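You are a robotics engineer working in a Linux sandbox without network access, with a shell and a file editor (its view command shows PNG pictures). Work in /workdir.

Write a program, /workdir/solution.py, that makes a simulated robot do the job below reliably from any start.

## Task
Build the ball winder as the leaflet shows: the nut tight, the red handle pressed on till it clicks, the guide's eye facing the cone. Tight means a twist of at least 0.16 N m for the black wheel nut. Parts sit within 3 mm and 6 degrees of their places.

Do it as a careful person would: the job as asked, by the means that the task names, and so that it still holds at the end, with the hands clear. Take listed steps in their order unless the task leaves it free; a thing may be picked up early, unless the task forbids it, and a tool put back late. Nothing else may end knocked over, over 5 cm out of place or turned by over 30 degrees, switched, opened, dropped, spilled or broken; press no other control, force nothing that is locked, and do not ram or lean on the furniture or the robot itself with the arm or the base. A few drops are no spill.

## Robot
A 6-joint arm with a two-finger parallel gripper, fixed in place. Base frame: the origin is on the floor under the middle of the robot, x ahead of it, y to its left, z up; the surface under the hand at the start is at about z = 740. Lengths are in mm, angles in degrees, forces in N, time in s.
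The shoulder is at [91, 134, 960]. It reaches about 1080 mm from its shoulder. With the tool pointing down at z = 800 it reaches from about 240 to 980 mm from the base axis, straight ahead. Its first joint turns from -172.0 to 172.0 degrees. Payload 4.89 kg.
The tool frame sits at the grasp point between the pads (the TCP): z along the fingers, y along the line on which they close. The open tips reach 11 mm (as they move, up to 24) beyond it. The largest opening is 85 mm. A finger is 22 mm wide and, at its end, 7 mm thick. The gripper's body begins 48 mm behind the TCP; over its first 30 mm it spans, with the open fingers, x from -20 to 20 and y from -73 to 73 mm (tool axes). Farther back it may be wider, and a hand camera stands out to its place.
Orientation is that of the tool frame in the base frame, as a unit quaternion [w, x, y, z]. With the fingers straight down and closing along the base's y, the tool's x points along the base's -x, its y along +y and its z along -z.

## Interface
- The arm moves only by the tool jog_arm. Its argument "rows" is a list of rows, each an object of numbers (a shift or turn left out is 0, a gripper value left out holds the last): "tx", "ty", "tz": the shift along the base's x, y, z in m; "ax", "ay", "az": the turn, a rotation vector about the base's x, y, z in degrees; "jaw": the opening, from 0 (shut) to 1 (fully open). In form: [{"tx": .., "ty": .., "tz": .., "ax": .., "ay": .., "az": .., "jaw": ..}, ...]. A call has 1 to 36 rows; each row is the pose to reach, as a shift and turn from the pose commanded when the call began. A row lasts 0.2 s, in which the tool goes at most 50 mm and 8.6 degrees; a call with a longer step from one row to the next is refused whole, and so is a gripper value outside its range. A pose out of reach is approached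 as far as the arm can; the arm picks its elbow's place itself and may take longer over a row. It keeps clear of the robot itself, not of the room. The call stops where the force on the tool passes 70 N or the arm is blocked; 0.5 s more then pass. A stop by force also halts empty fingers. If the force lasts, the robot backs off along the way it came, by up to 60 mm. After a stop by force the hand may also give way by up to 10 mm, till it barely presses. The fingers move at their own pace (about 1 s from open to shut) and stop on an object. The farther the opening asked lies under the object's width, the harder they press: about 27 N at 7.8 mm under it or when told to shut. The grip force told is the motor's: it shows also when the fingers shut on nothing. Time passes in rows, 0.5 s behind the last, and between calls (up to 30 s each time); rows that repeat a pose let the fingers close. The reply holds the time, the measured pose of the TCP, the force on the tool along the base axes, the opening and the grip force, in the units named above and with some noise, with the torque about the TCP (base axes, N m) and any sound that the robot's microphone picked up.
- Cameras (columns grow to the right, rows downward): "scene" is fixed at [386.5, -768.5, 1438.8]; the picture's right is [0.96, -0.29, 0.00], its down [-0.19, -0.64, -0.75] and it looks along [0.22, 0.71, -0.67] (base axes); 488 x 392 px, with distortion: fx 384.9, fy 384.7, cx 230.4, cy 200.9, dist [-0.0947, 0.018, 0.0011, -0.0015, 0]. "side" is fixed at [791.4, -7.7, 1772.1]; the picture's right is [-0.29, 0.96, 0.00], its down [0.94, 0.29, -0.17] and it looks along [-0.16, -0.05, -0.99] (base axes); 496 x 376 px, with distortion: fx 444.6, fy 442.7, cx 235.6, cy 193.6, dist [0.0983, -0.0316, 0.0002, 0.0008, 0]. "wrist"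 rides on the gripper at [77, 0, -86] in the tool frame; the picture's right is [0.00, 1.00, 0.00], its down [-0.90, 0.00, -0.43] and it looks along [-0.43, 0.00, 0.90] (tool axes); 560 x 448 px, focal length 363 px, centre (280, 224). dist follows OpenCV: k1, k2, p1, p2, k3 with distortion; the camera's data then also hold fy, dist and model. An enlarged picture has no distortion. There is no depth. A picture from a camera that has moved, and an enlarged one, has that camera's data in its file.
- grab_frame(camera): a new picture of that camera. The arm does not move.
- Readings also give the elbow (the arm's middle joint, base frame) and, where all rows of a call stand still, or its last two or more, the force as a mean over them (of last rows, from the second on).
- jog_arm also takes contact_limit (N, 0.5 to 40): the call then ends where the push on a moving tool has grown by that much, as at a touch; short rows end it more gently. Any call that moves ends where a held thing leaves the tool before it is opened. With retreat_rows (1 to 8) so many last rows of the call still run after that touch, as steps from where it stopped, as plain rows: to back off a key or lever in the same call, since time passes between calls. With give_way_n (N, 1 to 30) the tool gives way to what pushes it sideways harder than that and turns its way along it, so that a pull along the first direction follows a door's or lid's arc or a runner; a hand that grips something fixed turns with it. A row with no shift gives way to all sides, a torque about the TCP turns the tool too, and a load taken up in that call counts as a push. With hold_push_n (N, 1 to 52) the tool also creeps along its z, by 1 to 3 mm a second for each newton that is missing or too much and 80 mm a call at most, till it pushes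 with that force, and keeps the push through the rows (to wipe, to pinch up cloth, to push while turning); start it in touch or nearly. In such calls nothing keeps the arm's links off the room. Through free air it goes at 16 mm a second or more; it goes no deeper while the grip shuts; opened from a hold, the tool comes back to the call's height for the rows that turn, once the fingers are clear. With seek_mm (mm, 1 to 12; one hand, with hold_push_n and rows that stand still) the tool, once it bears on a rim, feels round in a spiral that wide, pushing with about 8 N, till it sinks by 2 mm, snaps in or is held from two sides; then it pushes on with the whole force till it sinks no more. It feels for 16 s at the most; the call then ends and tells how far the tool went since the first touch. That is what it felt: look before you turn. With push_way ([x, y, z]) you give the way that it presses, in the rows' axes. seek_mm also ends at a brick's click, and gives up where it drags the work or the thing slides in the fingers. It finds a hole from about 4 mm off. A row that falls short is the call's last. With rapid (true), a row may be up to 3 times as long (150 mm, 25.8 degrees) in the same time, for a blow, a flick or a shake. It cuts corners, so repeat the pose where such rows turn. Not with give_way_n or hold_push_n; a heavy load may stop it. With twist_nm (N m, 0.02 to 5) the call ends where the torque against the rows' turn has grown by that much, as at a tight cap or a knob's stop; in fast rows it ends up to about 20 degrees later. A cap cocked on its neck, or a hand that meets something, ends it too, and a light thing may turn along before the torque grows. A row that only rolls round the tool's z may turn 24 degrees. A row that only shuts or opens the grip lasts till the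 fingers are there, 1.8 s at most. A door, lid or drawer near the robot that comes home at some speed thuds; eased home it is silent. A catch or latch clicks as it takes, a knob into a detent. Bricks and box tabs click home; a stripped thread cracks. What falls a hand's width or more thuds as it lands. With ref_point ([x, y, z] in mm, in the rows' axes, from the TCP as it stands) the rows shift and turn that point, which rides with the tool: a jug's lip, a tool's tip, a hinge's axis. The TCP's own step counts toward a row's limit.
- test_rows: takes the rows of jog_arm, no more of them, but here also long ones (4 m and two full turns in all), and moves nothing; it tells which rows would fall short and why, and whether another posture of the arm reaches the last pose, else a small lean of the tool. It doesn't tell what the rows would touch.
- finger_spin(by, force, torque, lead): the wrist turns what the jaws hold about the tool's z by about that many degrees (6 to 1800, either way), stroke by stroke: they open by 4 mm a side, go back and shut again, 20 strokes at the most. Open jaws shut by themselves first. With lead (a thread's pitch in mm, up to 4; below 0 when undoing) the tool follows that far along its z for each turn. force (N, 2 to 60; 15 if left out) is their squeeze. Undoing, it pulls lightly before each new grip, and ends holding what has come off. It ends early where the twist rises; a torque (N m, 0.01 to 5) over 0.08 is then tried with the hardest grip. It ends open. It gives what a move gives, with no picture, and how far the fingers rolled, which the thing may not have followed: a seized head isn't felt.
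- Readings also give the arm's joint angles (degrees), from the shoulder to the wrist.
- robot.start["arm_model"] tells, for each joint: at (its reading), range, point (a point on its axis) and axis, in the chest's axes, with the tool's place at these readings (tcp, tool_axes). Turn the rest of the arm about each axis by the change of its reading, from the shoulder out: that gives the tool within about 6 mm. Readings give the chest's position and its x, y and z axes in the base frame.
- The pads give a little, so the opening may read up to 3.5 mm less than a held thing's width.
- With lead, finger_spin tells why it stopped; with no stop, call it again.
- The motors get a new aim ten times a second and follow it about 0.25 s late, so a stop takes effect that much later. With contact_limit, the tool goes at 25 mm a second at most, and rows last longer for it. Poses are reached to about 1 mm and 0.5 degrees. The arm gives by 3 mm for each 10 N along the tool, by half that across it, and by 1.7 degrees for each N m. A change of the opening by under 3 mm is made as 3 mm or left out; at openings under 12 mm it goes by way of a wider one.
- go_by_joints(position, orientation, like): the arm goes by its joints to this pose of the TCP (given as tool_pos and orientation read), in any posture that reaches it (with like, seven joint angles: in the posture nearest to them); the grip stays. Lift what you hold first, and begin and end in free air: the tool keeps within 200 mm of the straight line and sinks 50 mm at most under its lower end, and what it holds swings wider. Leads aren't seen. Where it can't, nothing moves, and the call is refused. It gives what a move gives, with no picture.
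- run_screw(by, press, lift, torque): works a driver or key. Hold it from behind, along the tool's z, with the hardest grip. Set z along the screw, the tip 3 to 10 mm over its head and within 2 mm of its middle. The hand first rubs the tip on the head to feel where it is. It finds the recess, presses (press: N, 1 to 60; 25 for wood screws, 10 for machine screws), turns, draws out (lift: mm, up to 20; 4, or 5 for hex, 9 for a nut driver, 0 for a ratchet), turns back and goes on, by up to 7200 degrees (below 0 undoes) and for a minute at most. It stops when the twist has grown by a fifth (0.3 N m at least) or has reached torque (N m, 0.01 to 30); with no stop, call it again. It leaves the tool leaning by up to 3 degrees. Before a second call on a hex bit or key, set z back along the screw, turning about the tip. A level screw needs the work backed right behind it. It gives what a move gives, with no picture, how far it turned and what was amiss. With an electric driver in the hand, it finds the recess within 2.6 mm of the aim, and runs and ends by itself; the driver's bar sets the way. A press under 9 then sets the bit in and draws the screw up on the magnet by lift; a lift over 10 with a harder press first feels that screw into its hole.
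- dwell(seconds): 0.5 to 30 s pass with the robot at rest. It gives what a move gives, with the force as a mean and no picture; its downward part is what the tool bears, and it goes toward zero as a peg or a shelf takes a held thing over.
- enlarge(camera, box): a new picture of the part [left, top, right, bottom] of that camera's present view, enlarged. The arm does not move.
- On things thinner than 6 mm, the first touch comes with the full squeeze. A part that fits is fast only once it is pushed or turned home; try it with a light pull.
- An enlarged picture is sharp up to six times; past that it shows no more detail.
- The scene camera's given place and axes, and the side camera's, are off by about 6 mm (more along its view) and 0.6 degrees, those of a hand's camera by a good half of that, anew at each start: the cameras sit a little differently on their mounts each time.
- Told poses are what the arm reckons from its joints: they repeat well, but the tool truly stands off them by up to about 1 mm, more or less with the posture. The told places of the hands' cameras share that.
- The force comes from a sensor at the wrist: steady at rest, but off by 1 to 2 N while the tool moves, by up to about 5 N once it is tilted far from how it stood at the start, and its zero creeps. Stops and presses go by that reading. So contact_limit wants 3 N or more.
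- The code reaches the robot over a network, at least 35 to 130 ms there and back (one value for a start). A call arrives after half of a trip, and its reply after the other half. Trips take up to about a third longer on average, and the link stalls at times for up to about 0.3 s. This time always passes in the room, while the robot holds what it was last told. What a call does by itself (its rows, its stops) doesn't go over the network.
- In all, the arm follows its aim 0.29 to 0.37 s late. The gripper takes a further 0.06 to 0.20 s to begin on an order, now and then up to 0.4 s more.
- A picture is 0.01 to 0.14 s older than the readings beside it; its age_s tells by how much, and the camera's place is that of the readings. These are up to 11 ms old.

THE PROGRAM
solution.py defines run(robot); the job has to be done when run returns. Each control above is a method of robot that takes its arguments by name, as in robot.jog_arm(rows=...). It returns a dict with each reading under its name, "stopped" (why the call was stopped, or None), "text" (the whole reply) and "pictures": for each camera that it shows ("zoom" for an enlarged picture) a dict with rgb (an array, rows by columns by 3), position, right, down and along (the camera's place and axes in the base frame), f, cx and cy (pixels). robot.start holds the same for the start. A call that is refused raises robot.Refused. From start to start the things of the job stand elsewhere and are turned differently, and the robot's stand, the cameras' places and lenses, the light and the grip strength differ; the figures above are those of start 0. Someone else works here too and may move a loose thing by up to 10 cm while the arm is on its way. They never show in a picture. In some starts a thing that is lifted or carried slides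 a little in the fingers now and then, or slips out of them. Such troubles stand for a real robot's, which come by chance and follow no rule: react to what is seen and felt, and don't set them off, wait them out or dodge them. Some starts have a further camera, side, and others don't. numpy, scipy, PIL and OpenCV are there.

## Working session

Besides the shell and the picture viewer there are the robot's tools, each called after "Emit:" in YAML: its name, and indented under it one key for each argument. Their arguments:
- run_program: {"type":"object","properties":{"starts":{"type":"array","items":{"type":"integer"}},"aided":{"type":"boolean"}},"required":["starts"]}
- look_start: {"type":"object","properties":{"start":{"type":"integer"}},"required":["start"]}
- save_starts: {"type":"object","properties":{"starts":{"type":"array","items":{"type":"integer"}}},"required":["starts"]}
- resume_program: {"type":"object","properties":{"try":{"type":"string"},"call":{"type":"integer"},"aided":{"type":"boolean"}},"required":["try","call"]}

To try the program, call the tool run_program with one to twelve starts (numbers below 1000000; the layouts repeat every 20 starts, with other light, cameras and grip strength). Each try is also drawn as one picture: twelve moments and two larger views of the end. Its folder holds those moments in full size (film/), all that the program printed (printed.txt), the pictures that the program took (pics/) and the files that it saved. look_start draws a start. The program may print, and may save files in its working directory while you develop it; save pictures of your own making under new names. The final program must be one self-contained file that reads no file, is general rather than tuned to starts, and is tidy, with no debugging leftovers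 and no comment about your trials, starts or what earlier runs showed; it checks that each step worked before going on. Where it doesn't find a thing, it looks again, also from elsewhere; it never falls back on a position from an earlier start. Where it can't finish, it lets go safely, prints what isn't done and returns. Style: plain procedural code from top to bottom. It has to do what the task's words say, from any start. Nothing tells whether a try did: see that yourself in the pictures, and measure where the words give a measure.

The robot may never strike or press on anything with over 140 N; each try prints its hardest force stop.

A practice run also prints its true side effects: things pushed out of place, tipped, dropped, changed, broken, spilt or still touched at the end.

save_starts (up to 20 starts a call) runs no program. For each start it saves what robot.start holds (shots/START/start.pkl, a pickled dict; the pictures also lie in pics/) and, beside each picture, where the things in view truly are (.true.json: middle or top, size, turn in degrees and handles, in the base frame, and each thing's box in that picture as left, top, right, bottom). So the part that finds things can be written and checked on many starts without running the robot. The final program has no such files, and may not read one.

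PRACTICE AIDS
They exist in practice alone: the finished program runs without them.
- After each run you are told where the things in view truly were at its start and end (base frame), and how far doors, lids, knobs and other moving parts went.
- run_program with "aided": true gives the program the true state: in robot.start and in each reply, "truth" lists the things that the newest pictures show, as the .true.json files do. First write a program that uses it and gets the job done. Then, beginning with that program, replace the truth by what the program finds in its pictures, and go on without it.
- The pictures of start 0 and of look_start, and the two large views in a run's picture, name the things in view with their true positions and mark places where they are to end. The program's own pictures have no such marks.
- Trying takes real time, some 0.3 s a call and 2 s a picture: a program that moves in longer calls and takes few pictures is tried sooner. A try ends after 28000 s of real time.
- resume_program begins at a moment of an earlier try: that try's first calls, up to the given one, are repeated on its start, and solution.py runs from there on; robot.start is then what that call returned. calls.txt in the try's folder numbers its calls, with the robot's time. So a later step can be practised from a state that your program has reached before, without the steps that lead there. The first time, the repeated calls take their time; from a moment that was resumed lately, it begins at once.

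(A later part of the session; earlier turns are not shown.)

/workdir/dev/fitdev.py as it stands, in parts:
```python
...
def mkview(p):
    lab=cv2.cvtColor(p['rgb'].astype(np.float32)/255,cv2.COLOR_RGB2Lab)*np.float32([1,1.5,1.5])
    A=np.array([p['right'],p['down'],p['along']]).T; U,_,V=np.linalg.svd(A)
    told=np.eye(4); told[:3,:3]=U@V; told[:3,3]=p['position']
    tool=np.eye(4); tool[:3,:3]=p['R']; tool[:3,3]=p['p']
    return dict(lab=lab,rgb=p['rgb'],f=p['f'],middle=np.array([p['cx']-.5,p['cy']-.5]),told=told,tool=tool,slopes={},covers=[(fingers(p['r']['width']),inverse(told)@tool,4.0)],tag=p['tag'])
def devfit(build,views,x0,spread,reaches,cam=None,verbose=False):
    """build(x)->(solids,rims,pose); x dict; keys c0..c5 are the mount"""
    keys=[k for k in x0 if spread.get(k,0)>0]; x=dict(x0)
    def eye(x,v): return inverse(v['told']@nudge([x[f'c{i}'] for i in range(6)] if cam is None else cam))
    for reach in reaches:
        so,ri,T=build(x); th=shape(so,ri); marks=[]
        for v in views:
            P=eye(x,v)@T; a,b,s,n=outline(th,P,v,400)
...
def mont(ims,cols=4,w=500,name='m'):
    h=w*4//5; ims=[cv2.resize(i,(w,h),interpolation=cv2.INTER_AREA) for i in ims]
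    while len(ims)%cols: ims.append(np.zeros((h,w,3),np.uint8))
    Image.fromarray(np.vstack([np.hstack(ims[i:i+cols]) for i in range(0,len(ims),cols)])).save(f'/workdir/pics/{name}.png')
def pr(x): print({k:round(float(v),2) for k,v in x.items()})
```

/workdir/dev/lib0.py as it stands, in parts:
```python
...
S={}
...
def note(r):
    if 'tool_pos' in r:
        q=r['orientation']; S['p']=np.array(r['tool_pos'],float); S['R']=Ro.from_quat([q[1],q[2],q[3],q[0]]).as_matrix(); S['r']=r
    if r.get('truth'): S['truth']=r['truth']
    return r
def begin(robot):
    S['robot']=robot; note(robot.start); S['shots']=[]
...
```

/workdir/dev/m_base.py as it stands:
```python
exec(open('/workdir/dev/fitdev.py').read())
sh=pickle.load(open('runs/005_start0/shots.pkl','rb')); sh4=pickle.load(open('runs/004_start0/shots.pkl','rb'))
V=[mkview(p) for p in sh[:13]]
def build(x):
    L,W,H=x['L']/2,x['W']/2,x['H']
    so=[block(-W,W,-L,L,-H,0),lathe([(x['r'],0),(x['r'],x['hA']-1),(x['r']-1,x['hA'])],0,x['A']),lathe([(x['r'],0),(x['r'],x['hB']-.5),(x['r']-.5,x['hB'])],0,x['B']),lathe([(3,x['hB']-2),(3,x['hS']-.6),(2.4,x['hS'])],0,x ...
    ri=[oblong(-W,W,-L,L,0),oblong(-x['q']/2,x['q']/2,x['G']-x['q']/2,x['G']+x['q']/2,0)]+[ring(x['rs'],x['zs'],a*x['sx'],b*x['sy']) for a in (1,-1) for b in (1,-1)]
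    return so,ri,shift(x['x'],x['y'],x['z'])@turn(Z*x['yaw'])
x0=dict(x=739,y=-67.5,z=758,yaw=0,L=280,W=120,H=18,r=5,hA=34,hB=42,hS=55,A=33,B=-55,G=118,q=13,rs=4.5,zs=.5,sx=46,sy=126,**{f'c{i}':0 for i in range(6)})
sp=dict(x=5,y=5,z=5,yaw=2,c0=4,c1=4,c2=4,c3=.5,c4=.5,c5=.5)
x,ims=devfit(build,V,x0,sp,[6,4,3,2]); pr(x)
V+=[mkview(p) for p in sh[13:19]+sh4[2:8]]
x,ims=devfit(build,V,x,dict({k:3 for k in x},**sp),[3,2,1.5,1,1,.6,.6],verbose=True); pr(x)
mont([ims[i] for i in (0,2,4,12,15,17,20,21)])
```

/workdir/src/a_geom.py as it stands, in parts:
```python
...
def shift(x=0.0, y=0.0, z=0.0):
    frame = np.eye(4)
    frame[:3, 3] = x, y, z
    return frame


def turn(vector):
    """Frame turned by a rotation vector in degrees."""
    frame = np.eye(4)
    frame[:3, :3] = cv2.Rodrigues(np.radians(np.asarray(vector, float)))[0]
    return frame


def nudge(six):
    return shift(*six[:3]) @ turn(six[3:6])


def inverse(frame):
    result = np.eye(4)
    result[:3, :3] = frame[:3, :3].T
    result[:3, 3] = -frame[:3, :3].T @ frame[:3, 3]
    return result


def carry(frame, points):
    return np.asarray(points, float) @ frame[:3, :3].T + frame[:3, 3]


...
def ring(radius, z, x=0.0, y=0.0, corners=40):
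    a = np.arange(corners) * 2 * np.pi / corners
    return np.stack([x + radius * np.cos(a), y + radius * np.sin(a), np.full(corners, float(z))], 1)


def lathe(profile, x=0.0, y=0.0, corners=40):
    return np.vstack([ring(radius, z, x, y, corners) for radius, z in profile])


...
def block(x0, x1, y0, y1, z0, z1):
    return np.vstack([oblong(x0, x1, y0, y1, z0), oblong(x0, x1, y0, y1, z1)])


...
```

View /workdir/pics/m.png

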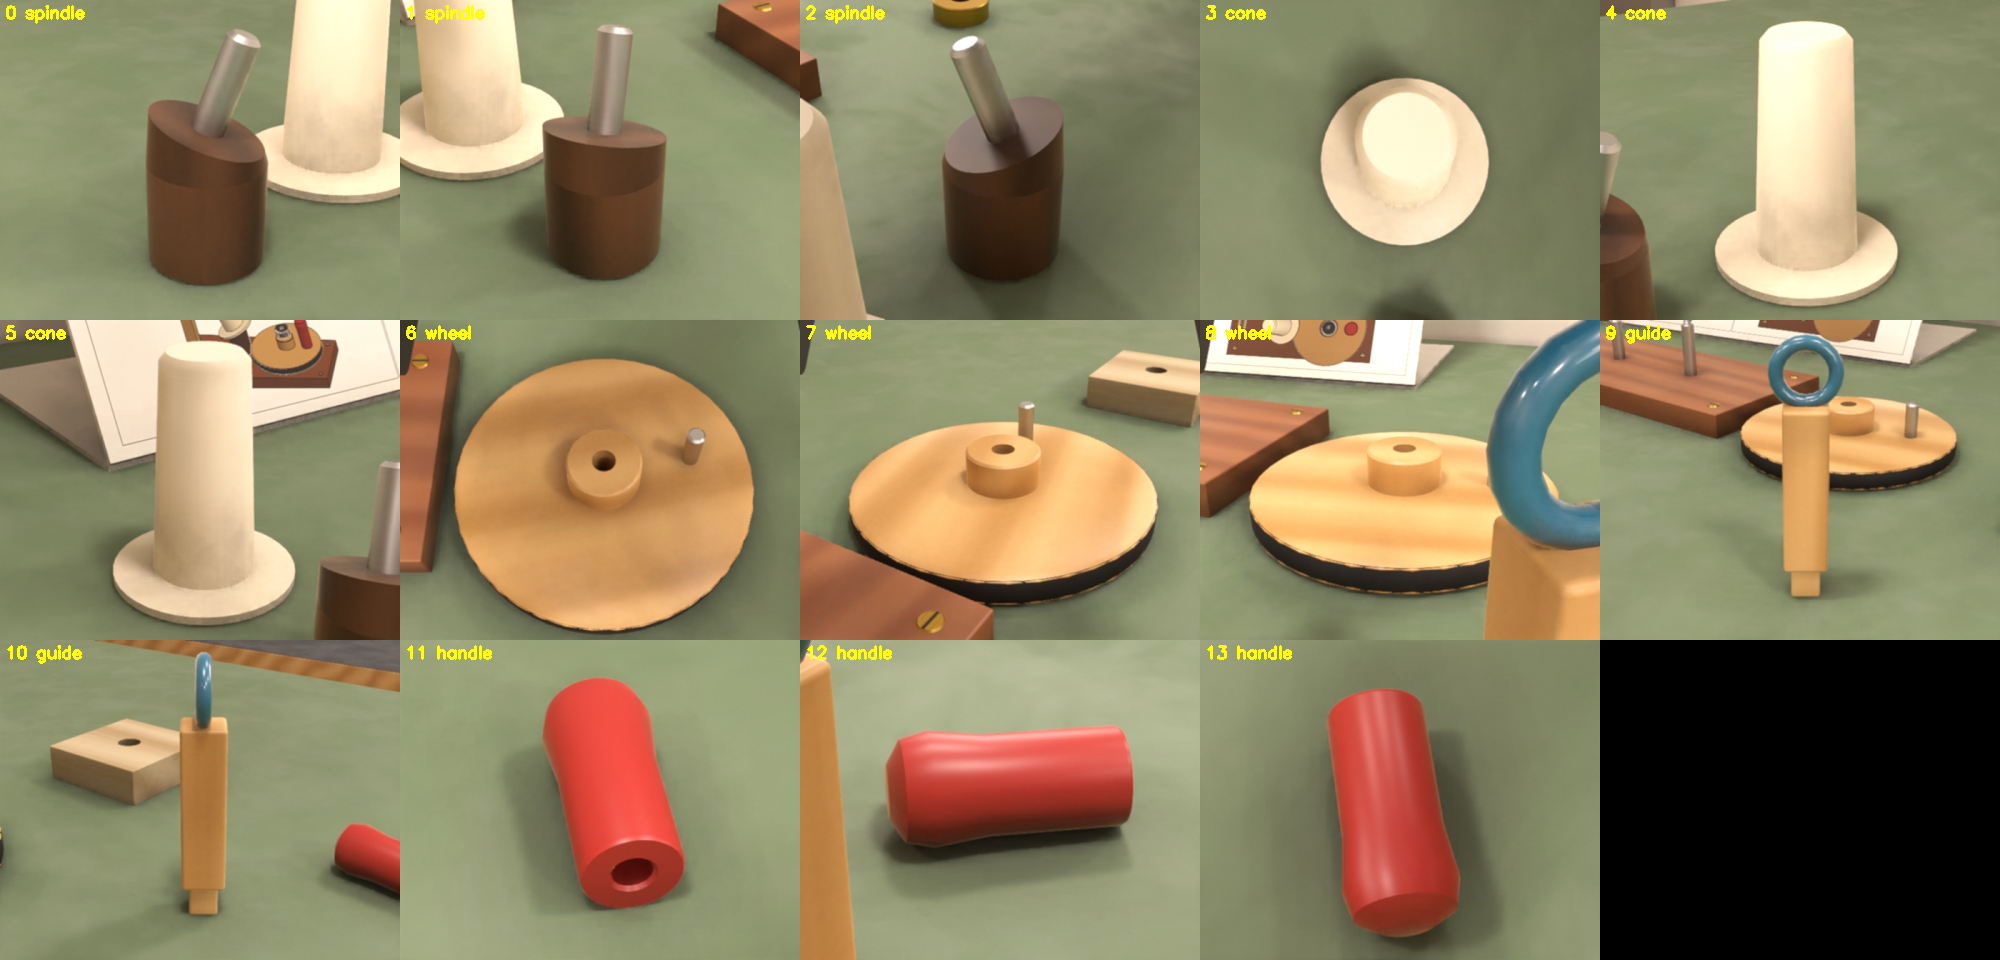

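```bash
cd /workdir && cat > dev/m_parts.py <<'E'
exec(open('/workdir/dev/m_base.py').read().split("x,ims=devfit")[0])
x0['z']=758; sp['z']=0
x,ims=devfit(build,V,x0,sp,[6,4,3,2])
V+=[mkview(p) for p in sh[13:19]+sh4[2:8]]
x,ims=devfit(build,V,x,dict({k:3 for k in x},H=0,**sp),[3,2,1.5,1,1,.6,.6]); pr(x)
cam=[x[f'c{i}'] for i in range(6)]
sh6=pickle.load(open('runs/006_start0/shots.pkl','rb'))
def VV(tag): return [mkview(p) for p in sh4+sh6 if p['tag']==tag]
out=[]
def go(tag,build,x0,pose_keys,show,fixed=()):
    V=VV(tag); x,ims=devfit(build,V,x0,{k:5 for k in pose_keys},[4,3,2],cam)
    x,ims=devfit(build,V,x,{k:(0 if k in fixed else 3) for k in x},[3,2,2,1.5,1,1,.6,.6],cam,True); print(tag); pr(x); out.extend(ims[i] for i in show)
def P(x): return shift(x['x'],x['y'],x['z'])@turn(Z*x.get('yaw',0))
go('bush',lambda x:([lathe([(x['r'],0),(x['r'],9.5),(x['r']-.5,10)])],[ring(x['h'],10),ring(x['r']-.5,10)],P(x)),dict(x=578,y=59,z=740,r=14,h=5.4),'xyz',[1])
go('nut',lambda x:([lathe([(x['r'],0),(x['r'],13),(x['r']-1,14)])],[ring(x['h'],14)],P(x)),dict(x=545,y=-132,z=740,r=14,h=3.3),'xyz',[0])
def spindle(x):
    top=ring(x['r'],0); top[:,2]=x['h']-top[:,0]*np.tan(np.radians(x['a']))
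    F=shift(x['o'],0,x['h'])@turn(Y*x['a'])
    return [np.vstack([ring(x['r'],0),top]),carry(F,lathe([(x['p'],0),(x['p'],x['l']-1),(x['p']-1,x['l'])]))],[top],P(x)
go('spindle',spindle,dict(x=692,y=194,z=740,yaw=133,r=18,h=42,a=20,o=0,p=5,l=30),['x','y','z','yaw'],[1,2,3])
go('cone',lambda x:([lathe([(x['R'],0),(x['R'],x['t'])]),lathe([(x['r0'],x['t']),(x['r1'],x['h1']),(x['r2'],x['h'])])],[ring(x['R'],x['t'])],P(x)),dict(x=774,y=204,z=740,R=34,t=3,r0=19,r1=15,h1=83,r2=12,h=86),'xyz',[1,2])
go('wheel',lambda x:([lathe([(x['R'],0),(x['R'],x['t'])],corners=64),lathe([(x['r'],x['t']),(x['r'],x['h'])]),lathe([(x['p'],x['t']),(x['p'],x['hp']-.8),(x['p']-.8,x['hp'])],x['e'])],[ring(x['R'],x['t'],corners=64),ring(x['r'],x['h']),ring(x['b'],x['h'])],P(x)),dict(x=716,y=-284,z=740,yaw=-77,R=70,t=14,r=17,h=30,p=4,hp=36,e=44,b=5.4),['x','y','z','yaw'],[1,2,3])
def guide(x):
    a=np.arange(32)*np.pi/16; Rr=x['R']; t=x['t']
    tor=np.vstack([np.stack([np.full(32,t*np.sin(b)),(Rr-t+t*np.cos(b))*np.cos(a),x['c']+(Rr-t+t*np.cos(b))*np.sin(a)],1) for b in np.radians([-90,-60,-30,0,30,60,90])])
    w,q=x['w']/2,x['q']/2
    return [block(-q,q,-q,q,0,x['h0']),block(-x['v']/2,x['v']/2,-w,w,x['h0'],x['h1']),tor],[],P(x)
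go('guide',guide,dict(x=565,y=-362,z=740,yaw=37,R=15.5,t=3,c=96.5,w=18,v=18,q=12,h0=14,h1=82),['x','y','z','yaw'],[0,3,4])
def handle(x):
    return [lathe([(x['r']-.3,0),(x['r'],.5),(x['r'],x['h1']+1)]),lathe([(x['r']-2,x['h1']-12),(x['r'],x['h1']),(x['R'],x['h2']),(x['r3'],x['h3']),(x['r4'],x['h'])])],[ring(x['r'],0),ring(x['b'],0)],P(x)@turn(Y*x['tilt'])@shift(0,0,-25.5)
go('handle',handle,dict(x=509,y=-428,z=752,yaw=-16,tilt=88,r=11,R=12.5,h1=31,h2=42,h3=48,r3=10.5,r4=7,h=51,b=4.5),['x','y','z','yaw'],[1,2,3])
mont(out,4,450)
E
time python3 dev/m_parts.py
```

```text
{'x': 735.63, 'y': -64.82, 'z': 758.0, 'yaw': -0.26, 'L': 280.56, 'W': 120.02, 'H': 18.0, 'r': 4.9, 'hA': 34.89, 'hB': 42.1, 'hS': 52.42, 'A': 33.59, 'B': -55.22, 'G': 117.08, 'q': 12.5, 'rs': 4.15, 'zs': 1.02, 'sx': 46.07, 'sy': 125.1, 'c0': 1.76, 'c1': -2.93, 'c2': 4.27, 'c3': 0.12, 'c4': -0.02, 'c5': 0.18}<string>:26: RuntimeWarning: Mean of empty slice.
numpy/_core/_methods.py:144: RuntimeWarning: invalid value encountered in scalar divide
  ret = ret.dtype.type(ret / rcount)
Traceback (most recent call last):
  File "/workdir/dev/m_parts.py", line 14, in <module>
    go('bush',lambda x:([lathe([(x['r'],0),(x['r'],9.5),(x['r']-.5,10)])],[ring(x['h'],10),ring(x['r']-.5,10)],P(x)),dict(x=578,y=59,z=740,r=14,h=5.4),'xyz',[1])
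    ~~^^^^^^^^^^^^^^^^^^^^^^^^^^^^^^^^^^^^^^^^^^^^^^^^^^^^^^^^^^^^^^^^^^^^^^^^^^^^^^^^^^^^^^^^^^^^^^^^^^^^^^^^^^^^^^^^^^^^^^^^^^^^^^^^^^^^^^^^^^^^^^^^^^^^^^^^^^^
  File "/workdir/dev/m_parts.py", line 11, in go
    V=VV(tag); x,ims=devfit(build,V,x0,{k:5 for k in pose_keys},[4,3,2],cam)
                     ~~~~~~^^^^^^^^^^^^^^^^^^^^^^^^^^^^^^^^^^^^^^^^^^^^^^^^^
  File "<string>", line 27, in devfit
  File "<string>", line 68, in nearest_edges
ValueError: arange: cannot compute length

real	0m4.024s
user	0m6.239s
sys	0m0.384s
```

View /workdir/pics/m.png

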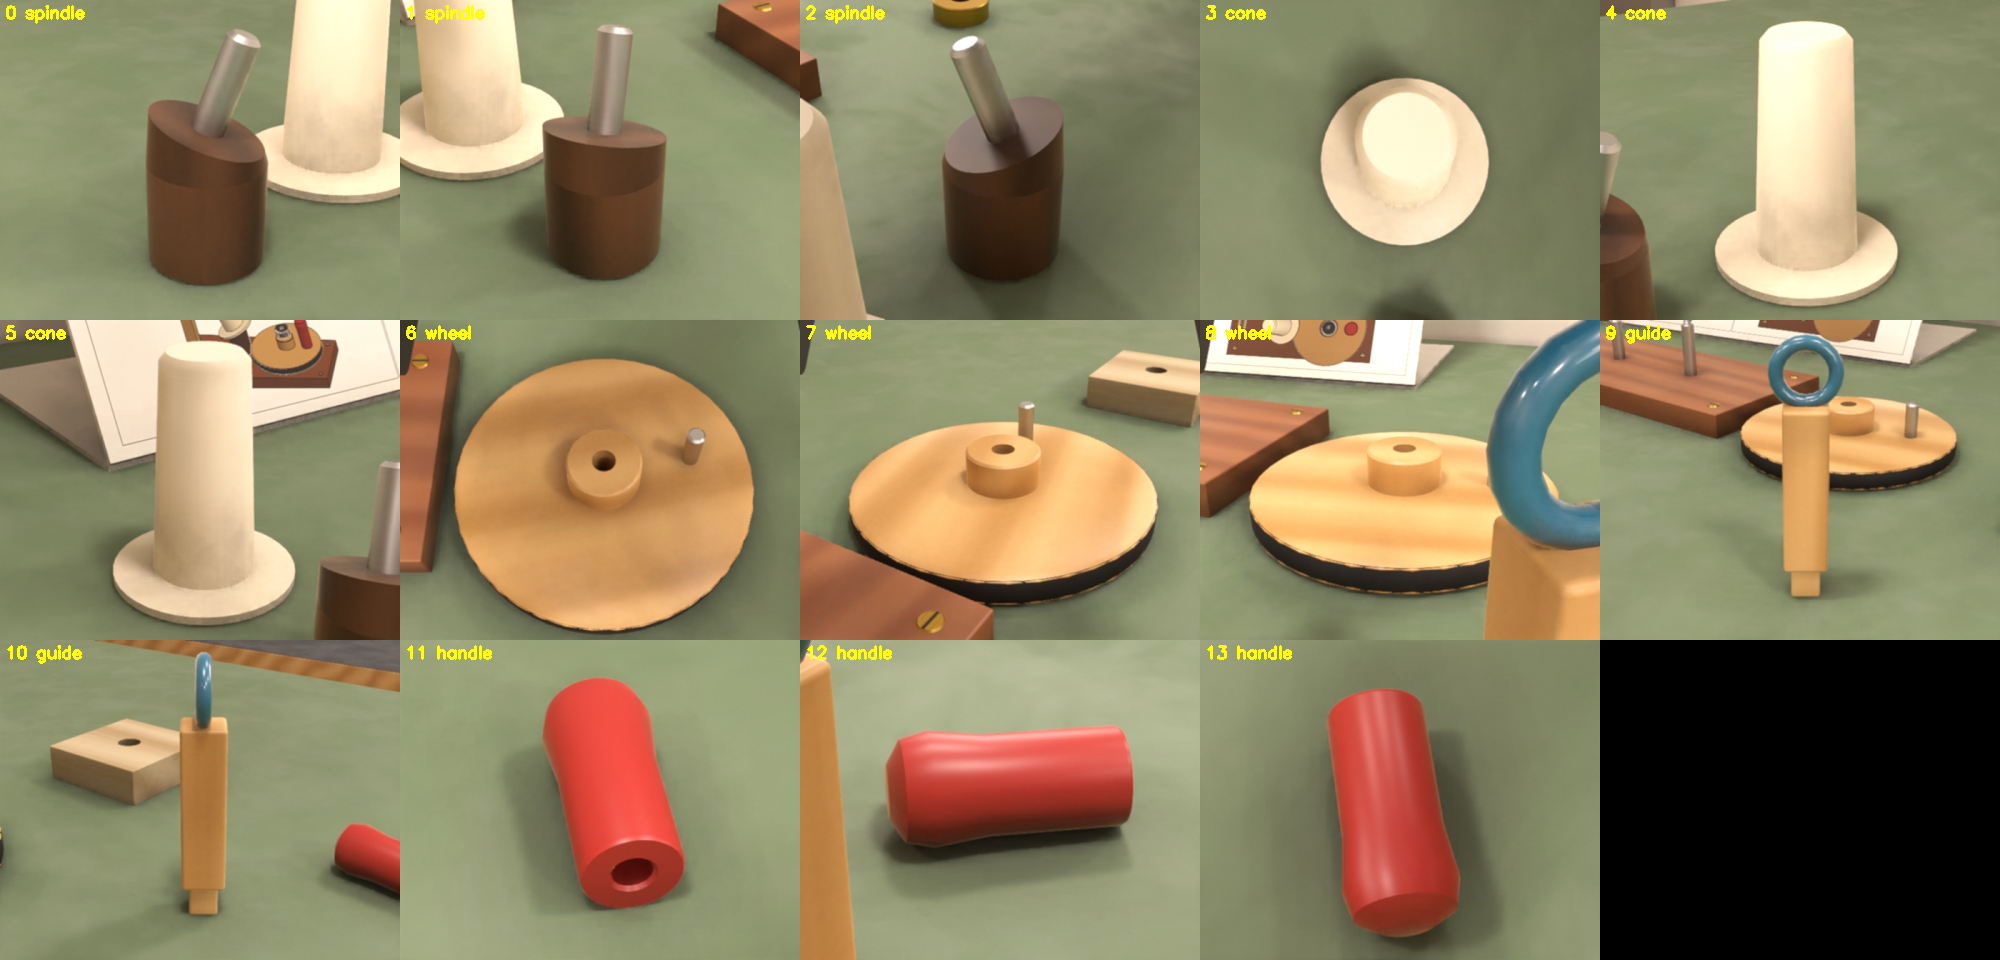

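```bash
cd /workdir && sed -i 's/x=578,y=59/x=583,y=-23/' dev/m_parts.py && python3 dev/m_parts.py
```

```text
{'x': 735.63, 'y': -64.82, 'z': 758.0, 'yaw': -0.26, 'L': 280.56, 'W': 120.02, 'H': 18.0, 'r': 4.9, 'hA': 34.89, 'hB': 42.1, 'hS': 52.42, 'A': 33.59, 'B': -55.22, 'G': 117.08, 'q': 12.5, 'rs': 4.15, 'zs': 1.02, 'sx': 46.07, 'sy': 125.1, 'c0': 1.76, 'c1': -2.93, 'c2': 4.27, 'c3': 0.12, 'c4': -0.02, 'c5': 0.18}
bush 800 good 1.00 med 0.04
bush 800 good 0.96 med 0.04
bush
{'x': 584.37, 'y': -22.67, 'z': 741.49, 'r': 13.95, 'h': 5.27}
nut 747 good 0.69 med 0.12
nut 763 good 1.00 med 0.04
nut
{'x': 546.92, 'y': -131.49, 'z': 741.23, 'r': 14.03, 'h': 3.3}
spindle 764 good 0.44 med 0.24
spindle 632 good 0.37 med 0.06
spindle 606 good 0.38 med 0.11
spindle 623 good 0.61 med 0.11
spindle 603 good 0.37 med 0.27
spindle
{'x': 693.94, 'y': 194.59, 'z': 741.45, 'yaw': 188.93, 'r': 17.88, 'h': 39.31, 'a': 7.6, 'o': -0.3, 'p': 4.82, 'l': 74.82}
cone 699 good 0.76 med 0.18
cone 800 good 0.82 med 0.20
cone 696 good 0.89 med 0.07
cone 698 good 0.87 med 0.09
cone
{'x': 775.68, 'y': 204.42, 'z': 742.04, 'R': 34.14, 't': 3.01, 'r0': 19.05, 'r1': 15.58, 'h1': 82.03, 'r2': 13.4, 'h': 84.92}
wheel 800 good 0.96 med 0.09
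wheel 800 good 0.71 med 0.17
wheel 800 good 0.86 med 0.11
wheel 779 good 0.72 med 0.22
wheel 786 good 0.67 med 0.25
wheel
{'x': 717.24, 'y': -283.51, 'z': 743.84, 'yaw': -76.78, 'R': 69.8, 't': 9.86, 'r': 16.97, 'h': 26.64, 'p': 3.85, 'hp': 33.19, 'e': 42.07, 'b': 4.84}
guide 591 good 0.73 med 0.19
guide 585 good 0.97 med 0.11
guide 328 good 0.92 med 0.18
guide 630 good 0.95 med 0.12
guide 624 good 0.98 med 0.09
guide
{'x': 566.77, 'y': -361.84, 'z': 741.78, 'yaw': 35.71, 'R': 14.2, 't': 2.71, 'c': 95.56, 'w': 17.6, 'v': 17.8, 'q': 11.94, 'h0': 14.16, 'h1': 82.71}
handle 570 good 0.82 med 0.25
handle 506 good 0.99 med 0.05
handle 690 good 0.81 med 0.08
handle 503 good 0.99 med 0.10
handle 493 good 0.25 med 0.51
handle
{'x': 510.65, 'y': -428.34, 'z': 752.24, 'yaw': -6.32, 'tilt': 88.08, 'r': 11.05, 'R': 12.55, 'h1': 29.44, 'h2': 42.11, 'h3': 47.92, 'r3': 11.04, 'r4': 6.0, 'h': 51.01, 'b': 4.11}
```

```bash
cd /workdir && python3 - <<'E'
import re
s=open('dev/fitdev.py').read()
s=s.replace("""    def eye(x,v): return inverse(v['told']@nudge([x[f'c{i}'] for i in range(6)] if cam is None else cam))
""","""    def eye(x,v):
        k=[id(u) for u in views].index(id(v))
        return np.diag([1,1,1/(1+x.get('f',0)/100),1])@nudge([x.get(f'v{k}_{i}',0) for i in range(6)])@inverse(v['told']@nudge([x[f'c{i}'] for i in range(6)] if cam is None else cam))
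""").replace("def pr(x): print({k:round(float(v),2) for k,v in x.items()})","def pr(x): print({k:round(float(v),2) for k,v in x.items() if '_' not in k})")
open('dev/fitdev.py','w').write(s)
E
cat > dev/m_f.py <<'E'
exec(open('/workdir/dev/m_base.py').read().split("x,ims=devfit")[0])
x0['f']=0
x,ims=devfit(build,V,x0,sp,[6,4,3,2])
x,ims=devfit(build,V,x,dict({k:3 for k in x},**sp),[2,1.5,1,1,.6,.6]); pr(x)
for k in range(len(V)):
    for i in range(3): x[f'v{k}_{i}']=0; sp[f'v{k}_{i}']=.3
x,ims=devfit(build,V,x,dict({k:3 for k in x},**sp),[1,.6,.6,.4],verbose=True); pr(x)
for k,v in enumerate(V): print(v['tag'],v['told'][:3,:3]@[x[f'v{k}_{i}'] for i in range(3)])
E
time python3 dev/m_f.py
```

```text
{'x': 735.63, 'y': -64.82, 'z': 758.83, 'yaw': -0.27, 'L': 280.41, 'W': 119.98, 'H': 16.19, 'r': 4.86, 'hA': 34.75, 'hB': 42.45, 'hS': 52.57, 'A': 33.54, 'B': -55.17, 'G': 117.01, 'q': 12.44, 'rs': 4.14, 'zs': 1.01, 'sx': 46.04, 'sy': 125.02, 'c0': 1.77, 'c1': -2.31, 'c2': 3.45, 'c3': 0.17, 'c4': -0.03, 'c5': 0.18, 'f': 0.05}
base 0 -25 330 726 good 0.94 med 0.06
base 0 0 330 718 good 0.92 med 0.08
base 0 0 220 524 good 0.94 med 0.05
base 90 0 330 579 good 0.96 med 0.06
base 90 0 220 349 good 0.95 med 0.05
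base 150 0 330 769 good 0.88 med 0.11
base 45 0 260 562 good 0.77 med 0.12
base -45 0 260 604 good 0.82 med 0.08
base -90 0 330 689 good 0.90 med 0.06
base -90 0 220 660 good 0.92 med 0.06
base -150 0 330 680 good 0.87 med 0.09
base -90 -25 300 626 good 0.97 med 0.03
base 0 25 300 699 good 0.90 med 0.09
{'x': 735.73, 'y': -65.49, 'z': 759.18, 'yaw': -0.2, 'L': 283.13, 'W': 121.01, 'H': 16.37, 'r': 4.92, 'hA': 35.02, 'hB': 42.22, 'hS': 53.08, 'A': 34.03, 'B': -55.36, 'G': 118.11, 'q': 12.5, 'rs': 4.18, 'zs': 0.86, 'sx': 46.46, 'sy': 126.21, 'c0': 1.85, 'c1': -1.46, 'c2': 3.93, 'c3': 0.34, 'c4': -0.04, 'c5': 0.09, 'f': -1.14}
base 0 -25 330 [-0.12  0.26 -0.07]
base 0 0 330 [-0.28 -0.06  0.11]
base 0 0 220 [ 0.2  -0.08  0.07]
base 90 0 330 [ 0.1  -0.39  0.14]
base 90 0 220 [-0.14 -0.06  0.02]
base 150 0 330 [ 0.03  0.17 -0.47]
base 45 0 260 [ 0.24  0.5  -0.42]
base -45 0 260 [ 0.46  0.14 -0.33]
base -90 0 330 [0.08 0.08 0.55]
base -90 0 220 [-0.07 -0.12 -0.01]
base -150 0 330 [ 0.13  0.29 -0.45]
base -90 -25 300 [-0.09 -0.09  0.4 ]
base 0 25 300 [-0.59  0.02  0.53]
real	0m9.146s
user	0m17.001s
sys	0m0.188s
```

```bash
cd /workdir && sed -i "s/x0\['z'\]=758;/x0['z']=757;/; s/yaw=133,r=18/yaw=-47,r=18/; s/x=509,y=-428,z=752,yaw=-16/x=510,y=-428,z=752,yaw=-6.3/; s/H=0,\*\*sp/**sp/; s/t=14,r=17,h=30,p=4,hp=36,e=44/t=13,r=17,h=30,p=4,hp=36,e=42/; s/dict(x=716,y=-284,z=740/dict(x=717,y=-284,z=740/" dev/m_parts.py && sed -i "s/,\['x','y','z','yaw'\],\[1,2,3\])$/,['x','y','yaw'],[1,2,3],'z')/" dev/m_parts.py && python3 dev/m_parts.py | grep -v good
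```

```text
{'x': 735.5, 'y': -64.85, 'z': 757.0, 'yaw': -0.39, 'L': 280.7, 'W': 120.15, 'H': 15.13, 'r': 4.89, 'hA': 34.99, 'hB': 42.54, 'hS': 52.77, 'A': 33.58, 'B': -55.19, 'G': 117.13, 'q': 12.48, 'rs': 4.15, 'zs': 1.23, 'sx': 46.07, 'sy': 125.1, 'c0': 1.84, 'c1': -3.2, 'c2': 5.02, 'c3': 0.13, 'c4': -0.04, 'c5': 0.3}
bush
{'x': 584.05, 'y': -22.66, 'z': 741.29, 'r': 13.9, 'h': 5.25}
nut
{'x': 546.58, 'y': -131.48, 'z': 741.02, 'r': 13.99, 'h': 3.29}
spindle
{'x': 693.88, 'y': 194.58, 'z': 740.0, 'yaw': -47.76, 'r': 17.61, 'h': 42.4, 'a': 20.3, 'o': 0.14, 'p': 4.99, 'l': 29.57}
cone
{'x': 775.65, 'y': 204.41, 'z': 741.77, 'R': 34.07, 't': 3.01, 'r0': 19.03, 'r1': 15.51, 'h1': 81.85, 'r2': 13.33, 'h': 84.73}
wheel
{'x': 716.93, 'y': -283.5, 'z': 740.0, 'yaw': -76.43, 'R': 69.56, 't': 13.61, 'r': 16.93, 'h': 30.18, 'p': 3.86, 'hp': 36.42, 'e': 42.12, 'b': 4.84}
guide
{'x': 566.74, 'y': -361.91, 'z': 741.5, 'yaw': 35.32, 'R': 14.16, 't': 2.62, 'c': 95.38, 'w': 17.62, 'v': 17.75, 'q': 11.99, 'h0': 14.16, 'h1': 82.45}
handle
{'x': 510.72, 'y': -428.18, 'z': 752.0, 'yaw': -6.14, 'tilt': 87.74, 'r': 11.04, 'R': 12.5, 'h1': 29.68, 'h2': 42.03, 'h3': 47.68, 'r3': 10.9, 'r4': 6.52, 'h': 50.65, 'b': 4.2}
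```

View /workdir/pics/m.png

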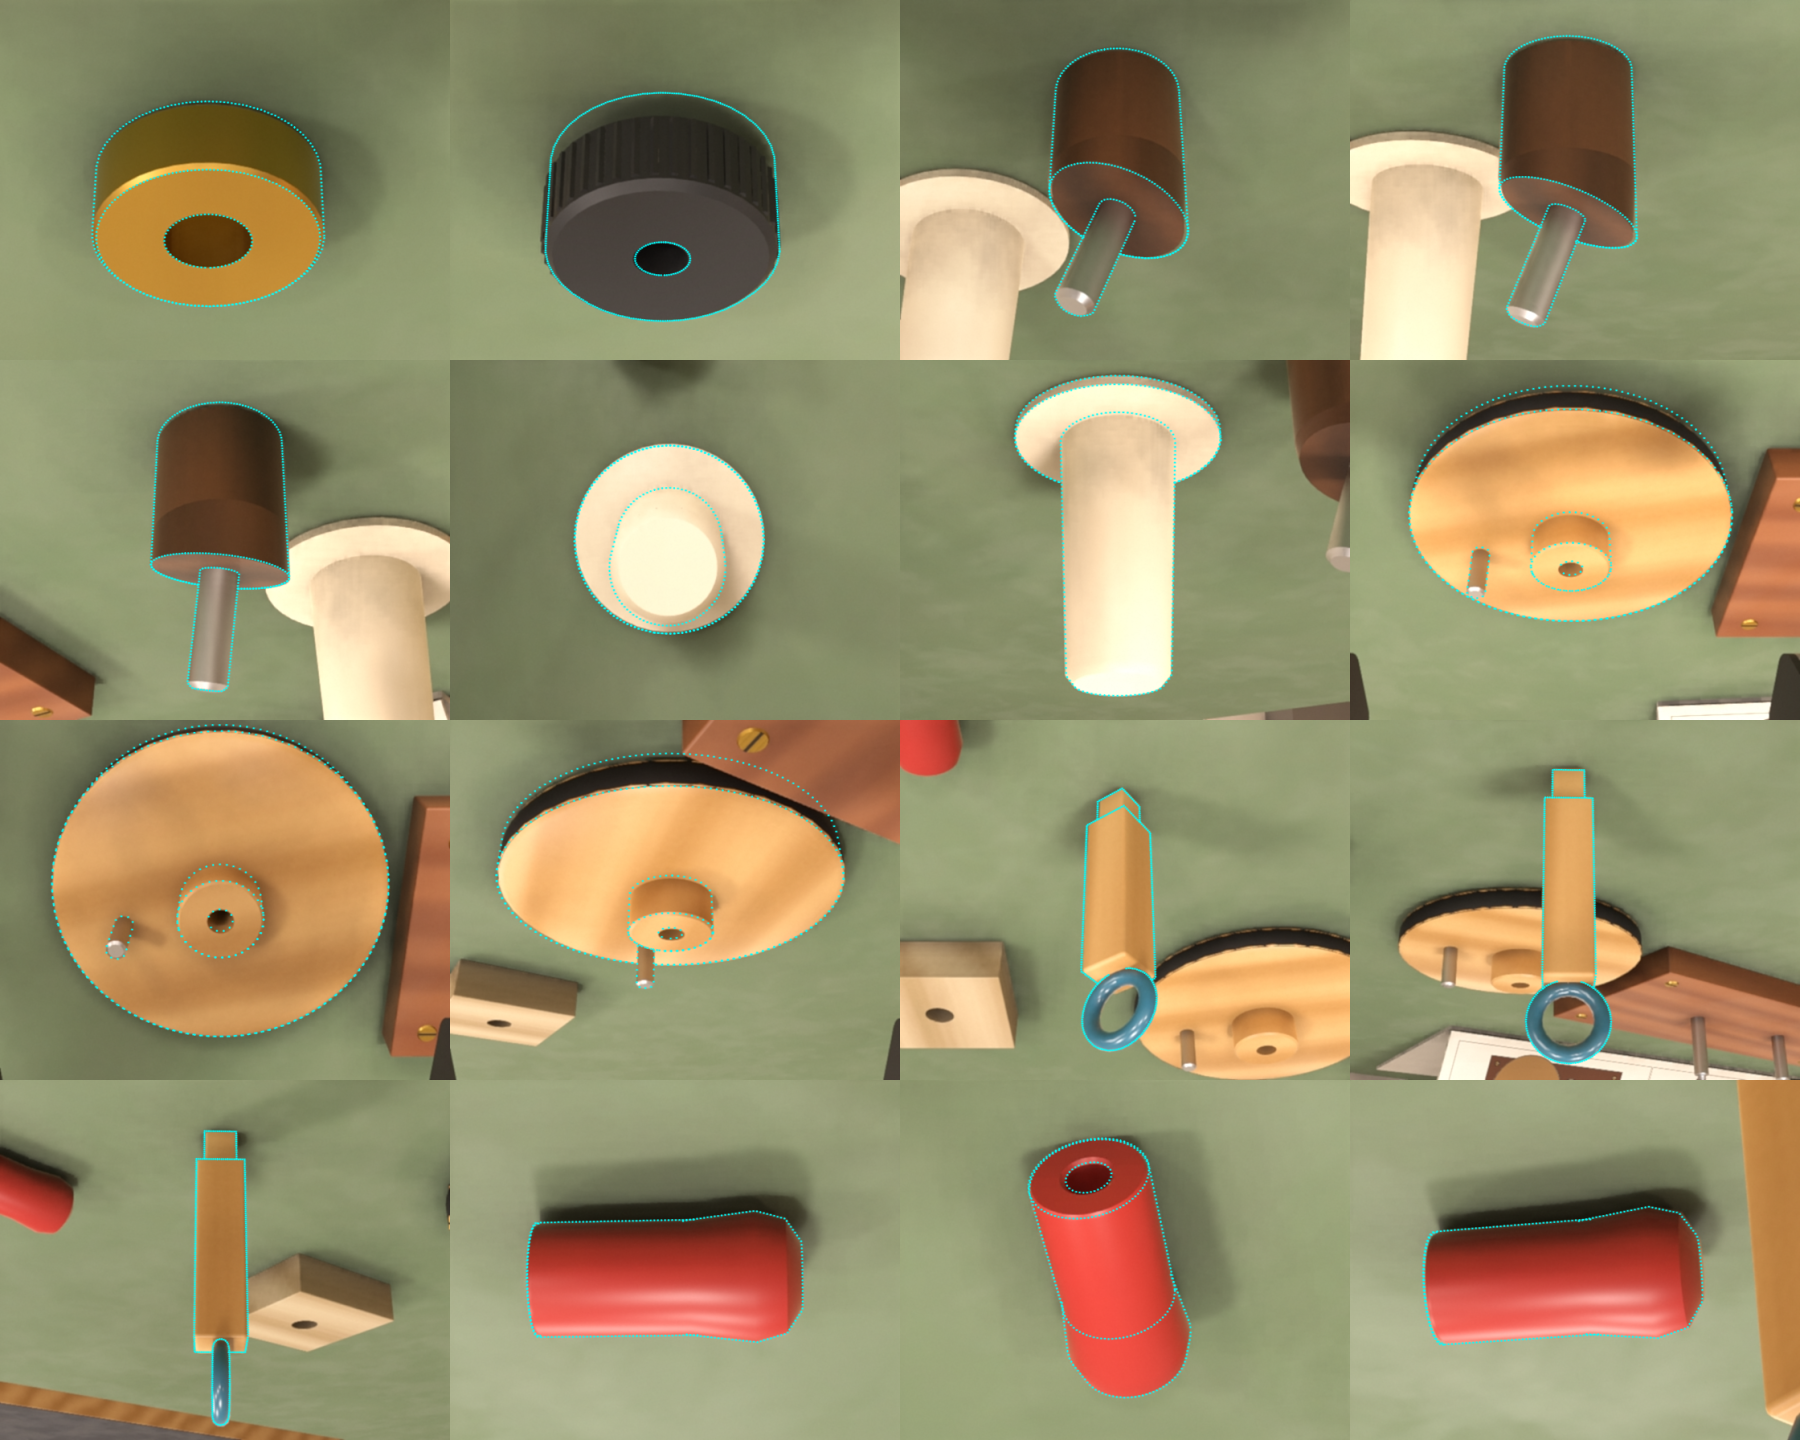

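```bash
cd /workdir && cat > dev/t4.py <<'E'
def run(robot):
    begin(robot)
    rng=np.random.default_rng(1)
    log=[]; aim=S['p'].copy(); aimR=S['R'].copy()
    def go(d,w=(0,0,0),n=1,extra=0,tag='',**kw):
        nonlocal aim,aimR
        d=np.array(d,float); w=np.array(w,float)
        rows=[dict(zip(('tx','ty','tz','ax','ay','az'),map(float,[*(d*k/n/1000),*(w*k/n)]))) for k in range(1,n+1)]
        r=note(robot.jog_arm(rows=rows+rows[-1:]*extra,**kw)); aim=aim+d; aimR=Ro.from_rotvec(w,degrees=True).as_matrix()@aimR
        print(tag,'d',d,'err',S['p']-aim,'rot',Ro.from_matrix(S['R']@aimR.T).as_rotvec(degrees=True),r['t'])
    go([100,-50,-120],n=5,tag='big')
    for i in range(6): go(np.array([60,-40,30])*(-1)**i,n=3,tag='mid')
    for i in range(4): go(np.array([60,-40,30])*(-1)**i,n=3,extra=3,tag='mid+wait')
    for i in range(4): go(np.array([60,-40,30])*(-1)**i,n=20,tag='slow')
    for i in range(4): go([0,0,0],np.array([0,10,40])*(-1)**i,n=6,tag='rot')
    for i in range(14): go([*rng.uniform(-1,1,2),-3],n=1,tag='small')
    for i in range(10): go([*rng.uniform(-1,1,2),4*(-1)**i],n=4,tag='small4')
    for i in range(6): go([0,0,-20*(-1)**i],n=10,tag='contact',contact_limit=5)
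    for i in range(6): go([0,0,2*(-1)**i],rng.uniform(-.4,.4,3),n=1,tag='smallrot')
    print(robot.test_rows(rows=[{'tx':.1},{'tx':.5}]))
E
cat dev/lib0.py dev/t4.py > solution.py
cat > dev/handm.py <<'E'
exec(open('/workdir/dev/fitdev.py').read())
sh=pickle.load(open('runs/005_start0/shots.pkl','rb'))
ims=[]
for k,(ax,off) in ((19,(1,0)),(20,(1,0)),(21,(0,0))):
    p=sh[k]; s=.4
    g=np.arange(-110,110,s); h=np.arange(-180,40,s); U,W=np.meshgrid(g,h)
    L=np.zeros(U.shape+(3,)); L[...,ax]=U; L[...,2]=W
    P=L@p['R'].T+p['p']-p['position']; d=P@p['along']
    im=cv2.remap(p['rgb'],(p['cx']+p['f']*(P@p['right'])/d-.5).astype('f'),(p['cy']+p['f']*(P@p['down'])/d-.5).astype('f'),cv2.INTER_CUBIC)
    im=(255*(im/255)**.6).astype(np.uint8)
    for a in range(-100,110,20):
        for b in range(-180,40,20): cv2.circle(im,(int((a+110)/s),int((b+180)/s)),3 if a==0 or b==0 else 1,(255,255,0),-1)
    ims.append(im)
Image.fromarray(np.hstack(ims)).save('pics/m.png')
E
python3 dev/handm.py
```

```text
(no output)
```

Emit:
run_program:
  starts: [0]

```text
start 0: the program ran to its end; ended at 92 s after 56 calls; force stops 0; side effects: none; picture: runs/007_start0/film.png
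truly, at the start (base frame, mm): brass bush middle [578.0, 59.0, 745.0], turned 63.0 degrees; brass bush middle [583.0, -23.0, 745.0], turned -66.0 degrees; drive wheel middle [716.0, -284.0, 758.0], turned -77.0 degrees; slanted spindle head middle [692.0, 194.0, 776.0], turned 133.0 degrees; winding cone middle [774.0, 204.0, 783.0], turned -100.0 degrees; yarn guide middle [565.0, -362.0, 796.0], turned 37.0 degrees; black wheel nut middle [545.0, -132.0, 747.0], turned -123.0 degrees; red crank handle middle [509.0, -428.0, 752.0], turned -106.0 degrees; ball winder leaflet middle [991.0, -3.0, 873.0], turned -85.0 degrees
truly, at the end (base frame, mm): brass bush middle [578.0, 59.0, 745.0], turned 63.0 degrees; brass bush middle [583.0, -23.0, 745.0], turned -66.0 degrees; drive wheel middle [716.0, -284.0, 758.0], turned -77.0 degrees; slanted spindle head middle [692.0, 194.0, 776.0], turned 133.0 degrees; winding cone middle [774.0, 204.0, 783.0], turned -100.0 degrees; yarn guide middle [565.0, -362.0, 796.0], turned 37.0 degrees; black wheel nut middle [545.0, -132.0, 747.0], turned -123.0 degrees; red crank handle middle [509.0, -428.0, 752.0], turned -106.0 degrees; ball winder leaflet middle [991.0, -3.0, 873.0], turned -85.0 degrees; drilled offcut middle [694.0, -455.0, 751.0], turned -90.0 degrees
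51.1
small d [-0.59 -0.48 -3.  ] err [-0.14  0.39  0.3 ] rot [ 0.23 -0.11  0.34] 52.0
small d [ 0.5  -0.44 -3.  ] err [ 0.16  0.23 -0.1 ] rot [0.23 0.   0.34] 52.9
small d [-0.03  0.96 -3.  ] err [-0.71 -0.43  0.2 ] rot [ 0.23 -0.11  0.34] 53.9
small d [ 0.92  0.45 -3.  ] err [-0.23  0.02  0.2 ] rot [ 0.11 -0.11  0.34] 54.9
small d [ 0.08 -0.45 -3.  ] err [-0.21  0.16 -0.  ] rot [ 0.11 -0.11  0.34] 55.8
small4 d [-0.68  0.94  4.  ] err [ 0.16 -0.47 -0.2 ] rot [ 0.23 -0.11  0.34] 57.3
small4 d [ 0.03 -0.77 -4.  ] err [ 0.33 -0.01  0.4 ] rot [ 0.11 -0.11  0.34] 58.7
small4 d [0.25 0.55 4.  ] err [-0.22 -0.16  0.5 ] rot [ 0.23 -0.11  0.34] 60.2
small4 d [ 0.23  0.83 -4.  ] err [ 0.06 -0.19  0.5 ] rot [ 0.11 -0.11  0.34] 61.7
small4 d [-0.92  0.06  4.  ] err [ 0.08 -0.15  0.5 ] rot [ 0.23 -0.11  0.34] 63.2
small4 d [-0.08 -0.88 -4.  ] err [0.16 0.02 0.3 ] rot [ 0.23 -0.11  0.34] 64.6
small4 d [0.28 0.71 4.  ] err [-0.02  0.22  0.4 ] rot [ 0.11 -0.11  0.34] 66.1
small4 d [ 0.19 -0.48 -4.  ] err [-0.21 -0.4  -0.  ] rot [ 0.23 -0.11  0.34] 67.6
small4 d [0.68 0.02 4.  ] err [-0.19 -0.42  0.2 ] rot [0.23 0.   0.34] 69.1
small4 d [ 0.02  0.51 -4.  ] err [ 0.39 -0.13  0.4 ] rot [ 0.11 -0.11  0.34] 70.6
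contact d [  0.   0. -20.] err [ 0.19 -0.03  0.1 ] rot [0.23 0.   0.34] 73.3
contact d [ 0.  0. 20.] err [ 0.09 -0.03 -0.4 ] rot [ 0.11 -0.11  0.34] 76.0
contact d [  0.   0. -20.] err [-0.01 -0.13  0.3 ] rot [0.23 0.   0.34] 78.7
contact d [ 0.  0. 20.] err [ 0.39 -0.43 -0.  ] rot [ 0.11 -0.11  0.34] 81.4
contact d [  0.   0. -20.] err [ 0.19 -0.23  0.4 ] rot [0.23 0.   0.34] 84.0
contact d [ 0.  0. 20.] err [-0.41 -0.33 -0.2 ] rot [ 0.11 -0.11  0.34] 86.7
smallrot d [0. 0. 2.] err [-0.61 -0.03  0.2 ] rot [-0.06 -0.14  0.2 ] 87.6
smallrot d [ 0.  0. -2.] err [-0.31 -0.13 -0.1 ] rot [-0.29  0.11 -0.05] 88.5
smallrot d [0. 0. 2.] err [-0.71  0.07 -0.  ] rot [-0.16 -0.02  0.13] 89.3
smallrot d [ 0.  0. -2.] err [-0.11  0.07  0.4 ] rot [ 0.24 -0.09  0.15] 90.2
smallrot d [0. 0. 2.] err [-0.31 -0.23 -0.  ] rot [ 0.19 -0.04  0.04] 91.1
smallrot d [ 0.  0. -2.] err [-0.11 -0.33  0.1 ] rot [0.13 0.04 0.21] 92.0
{'stopped': None, 'text': 'would fall short: row 2 (row 2: joint 3 at its end (1 is at the shoulder); short by 245.0 mm and 0.0 degrees; no clear posture reaches the last pose from here)', 'would fall short': 'row 2 (row 2: joint 3 at its end (1 is at the shoulder); short by 245.0 mm and 0.0 degrees; no clear posture reaches the last pose from here)', 'pictures': {}}
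```

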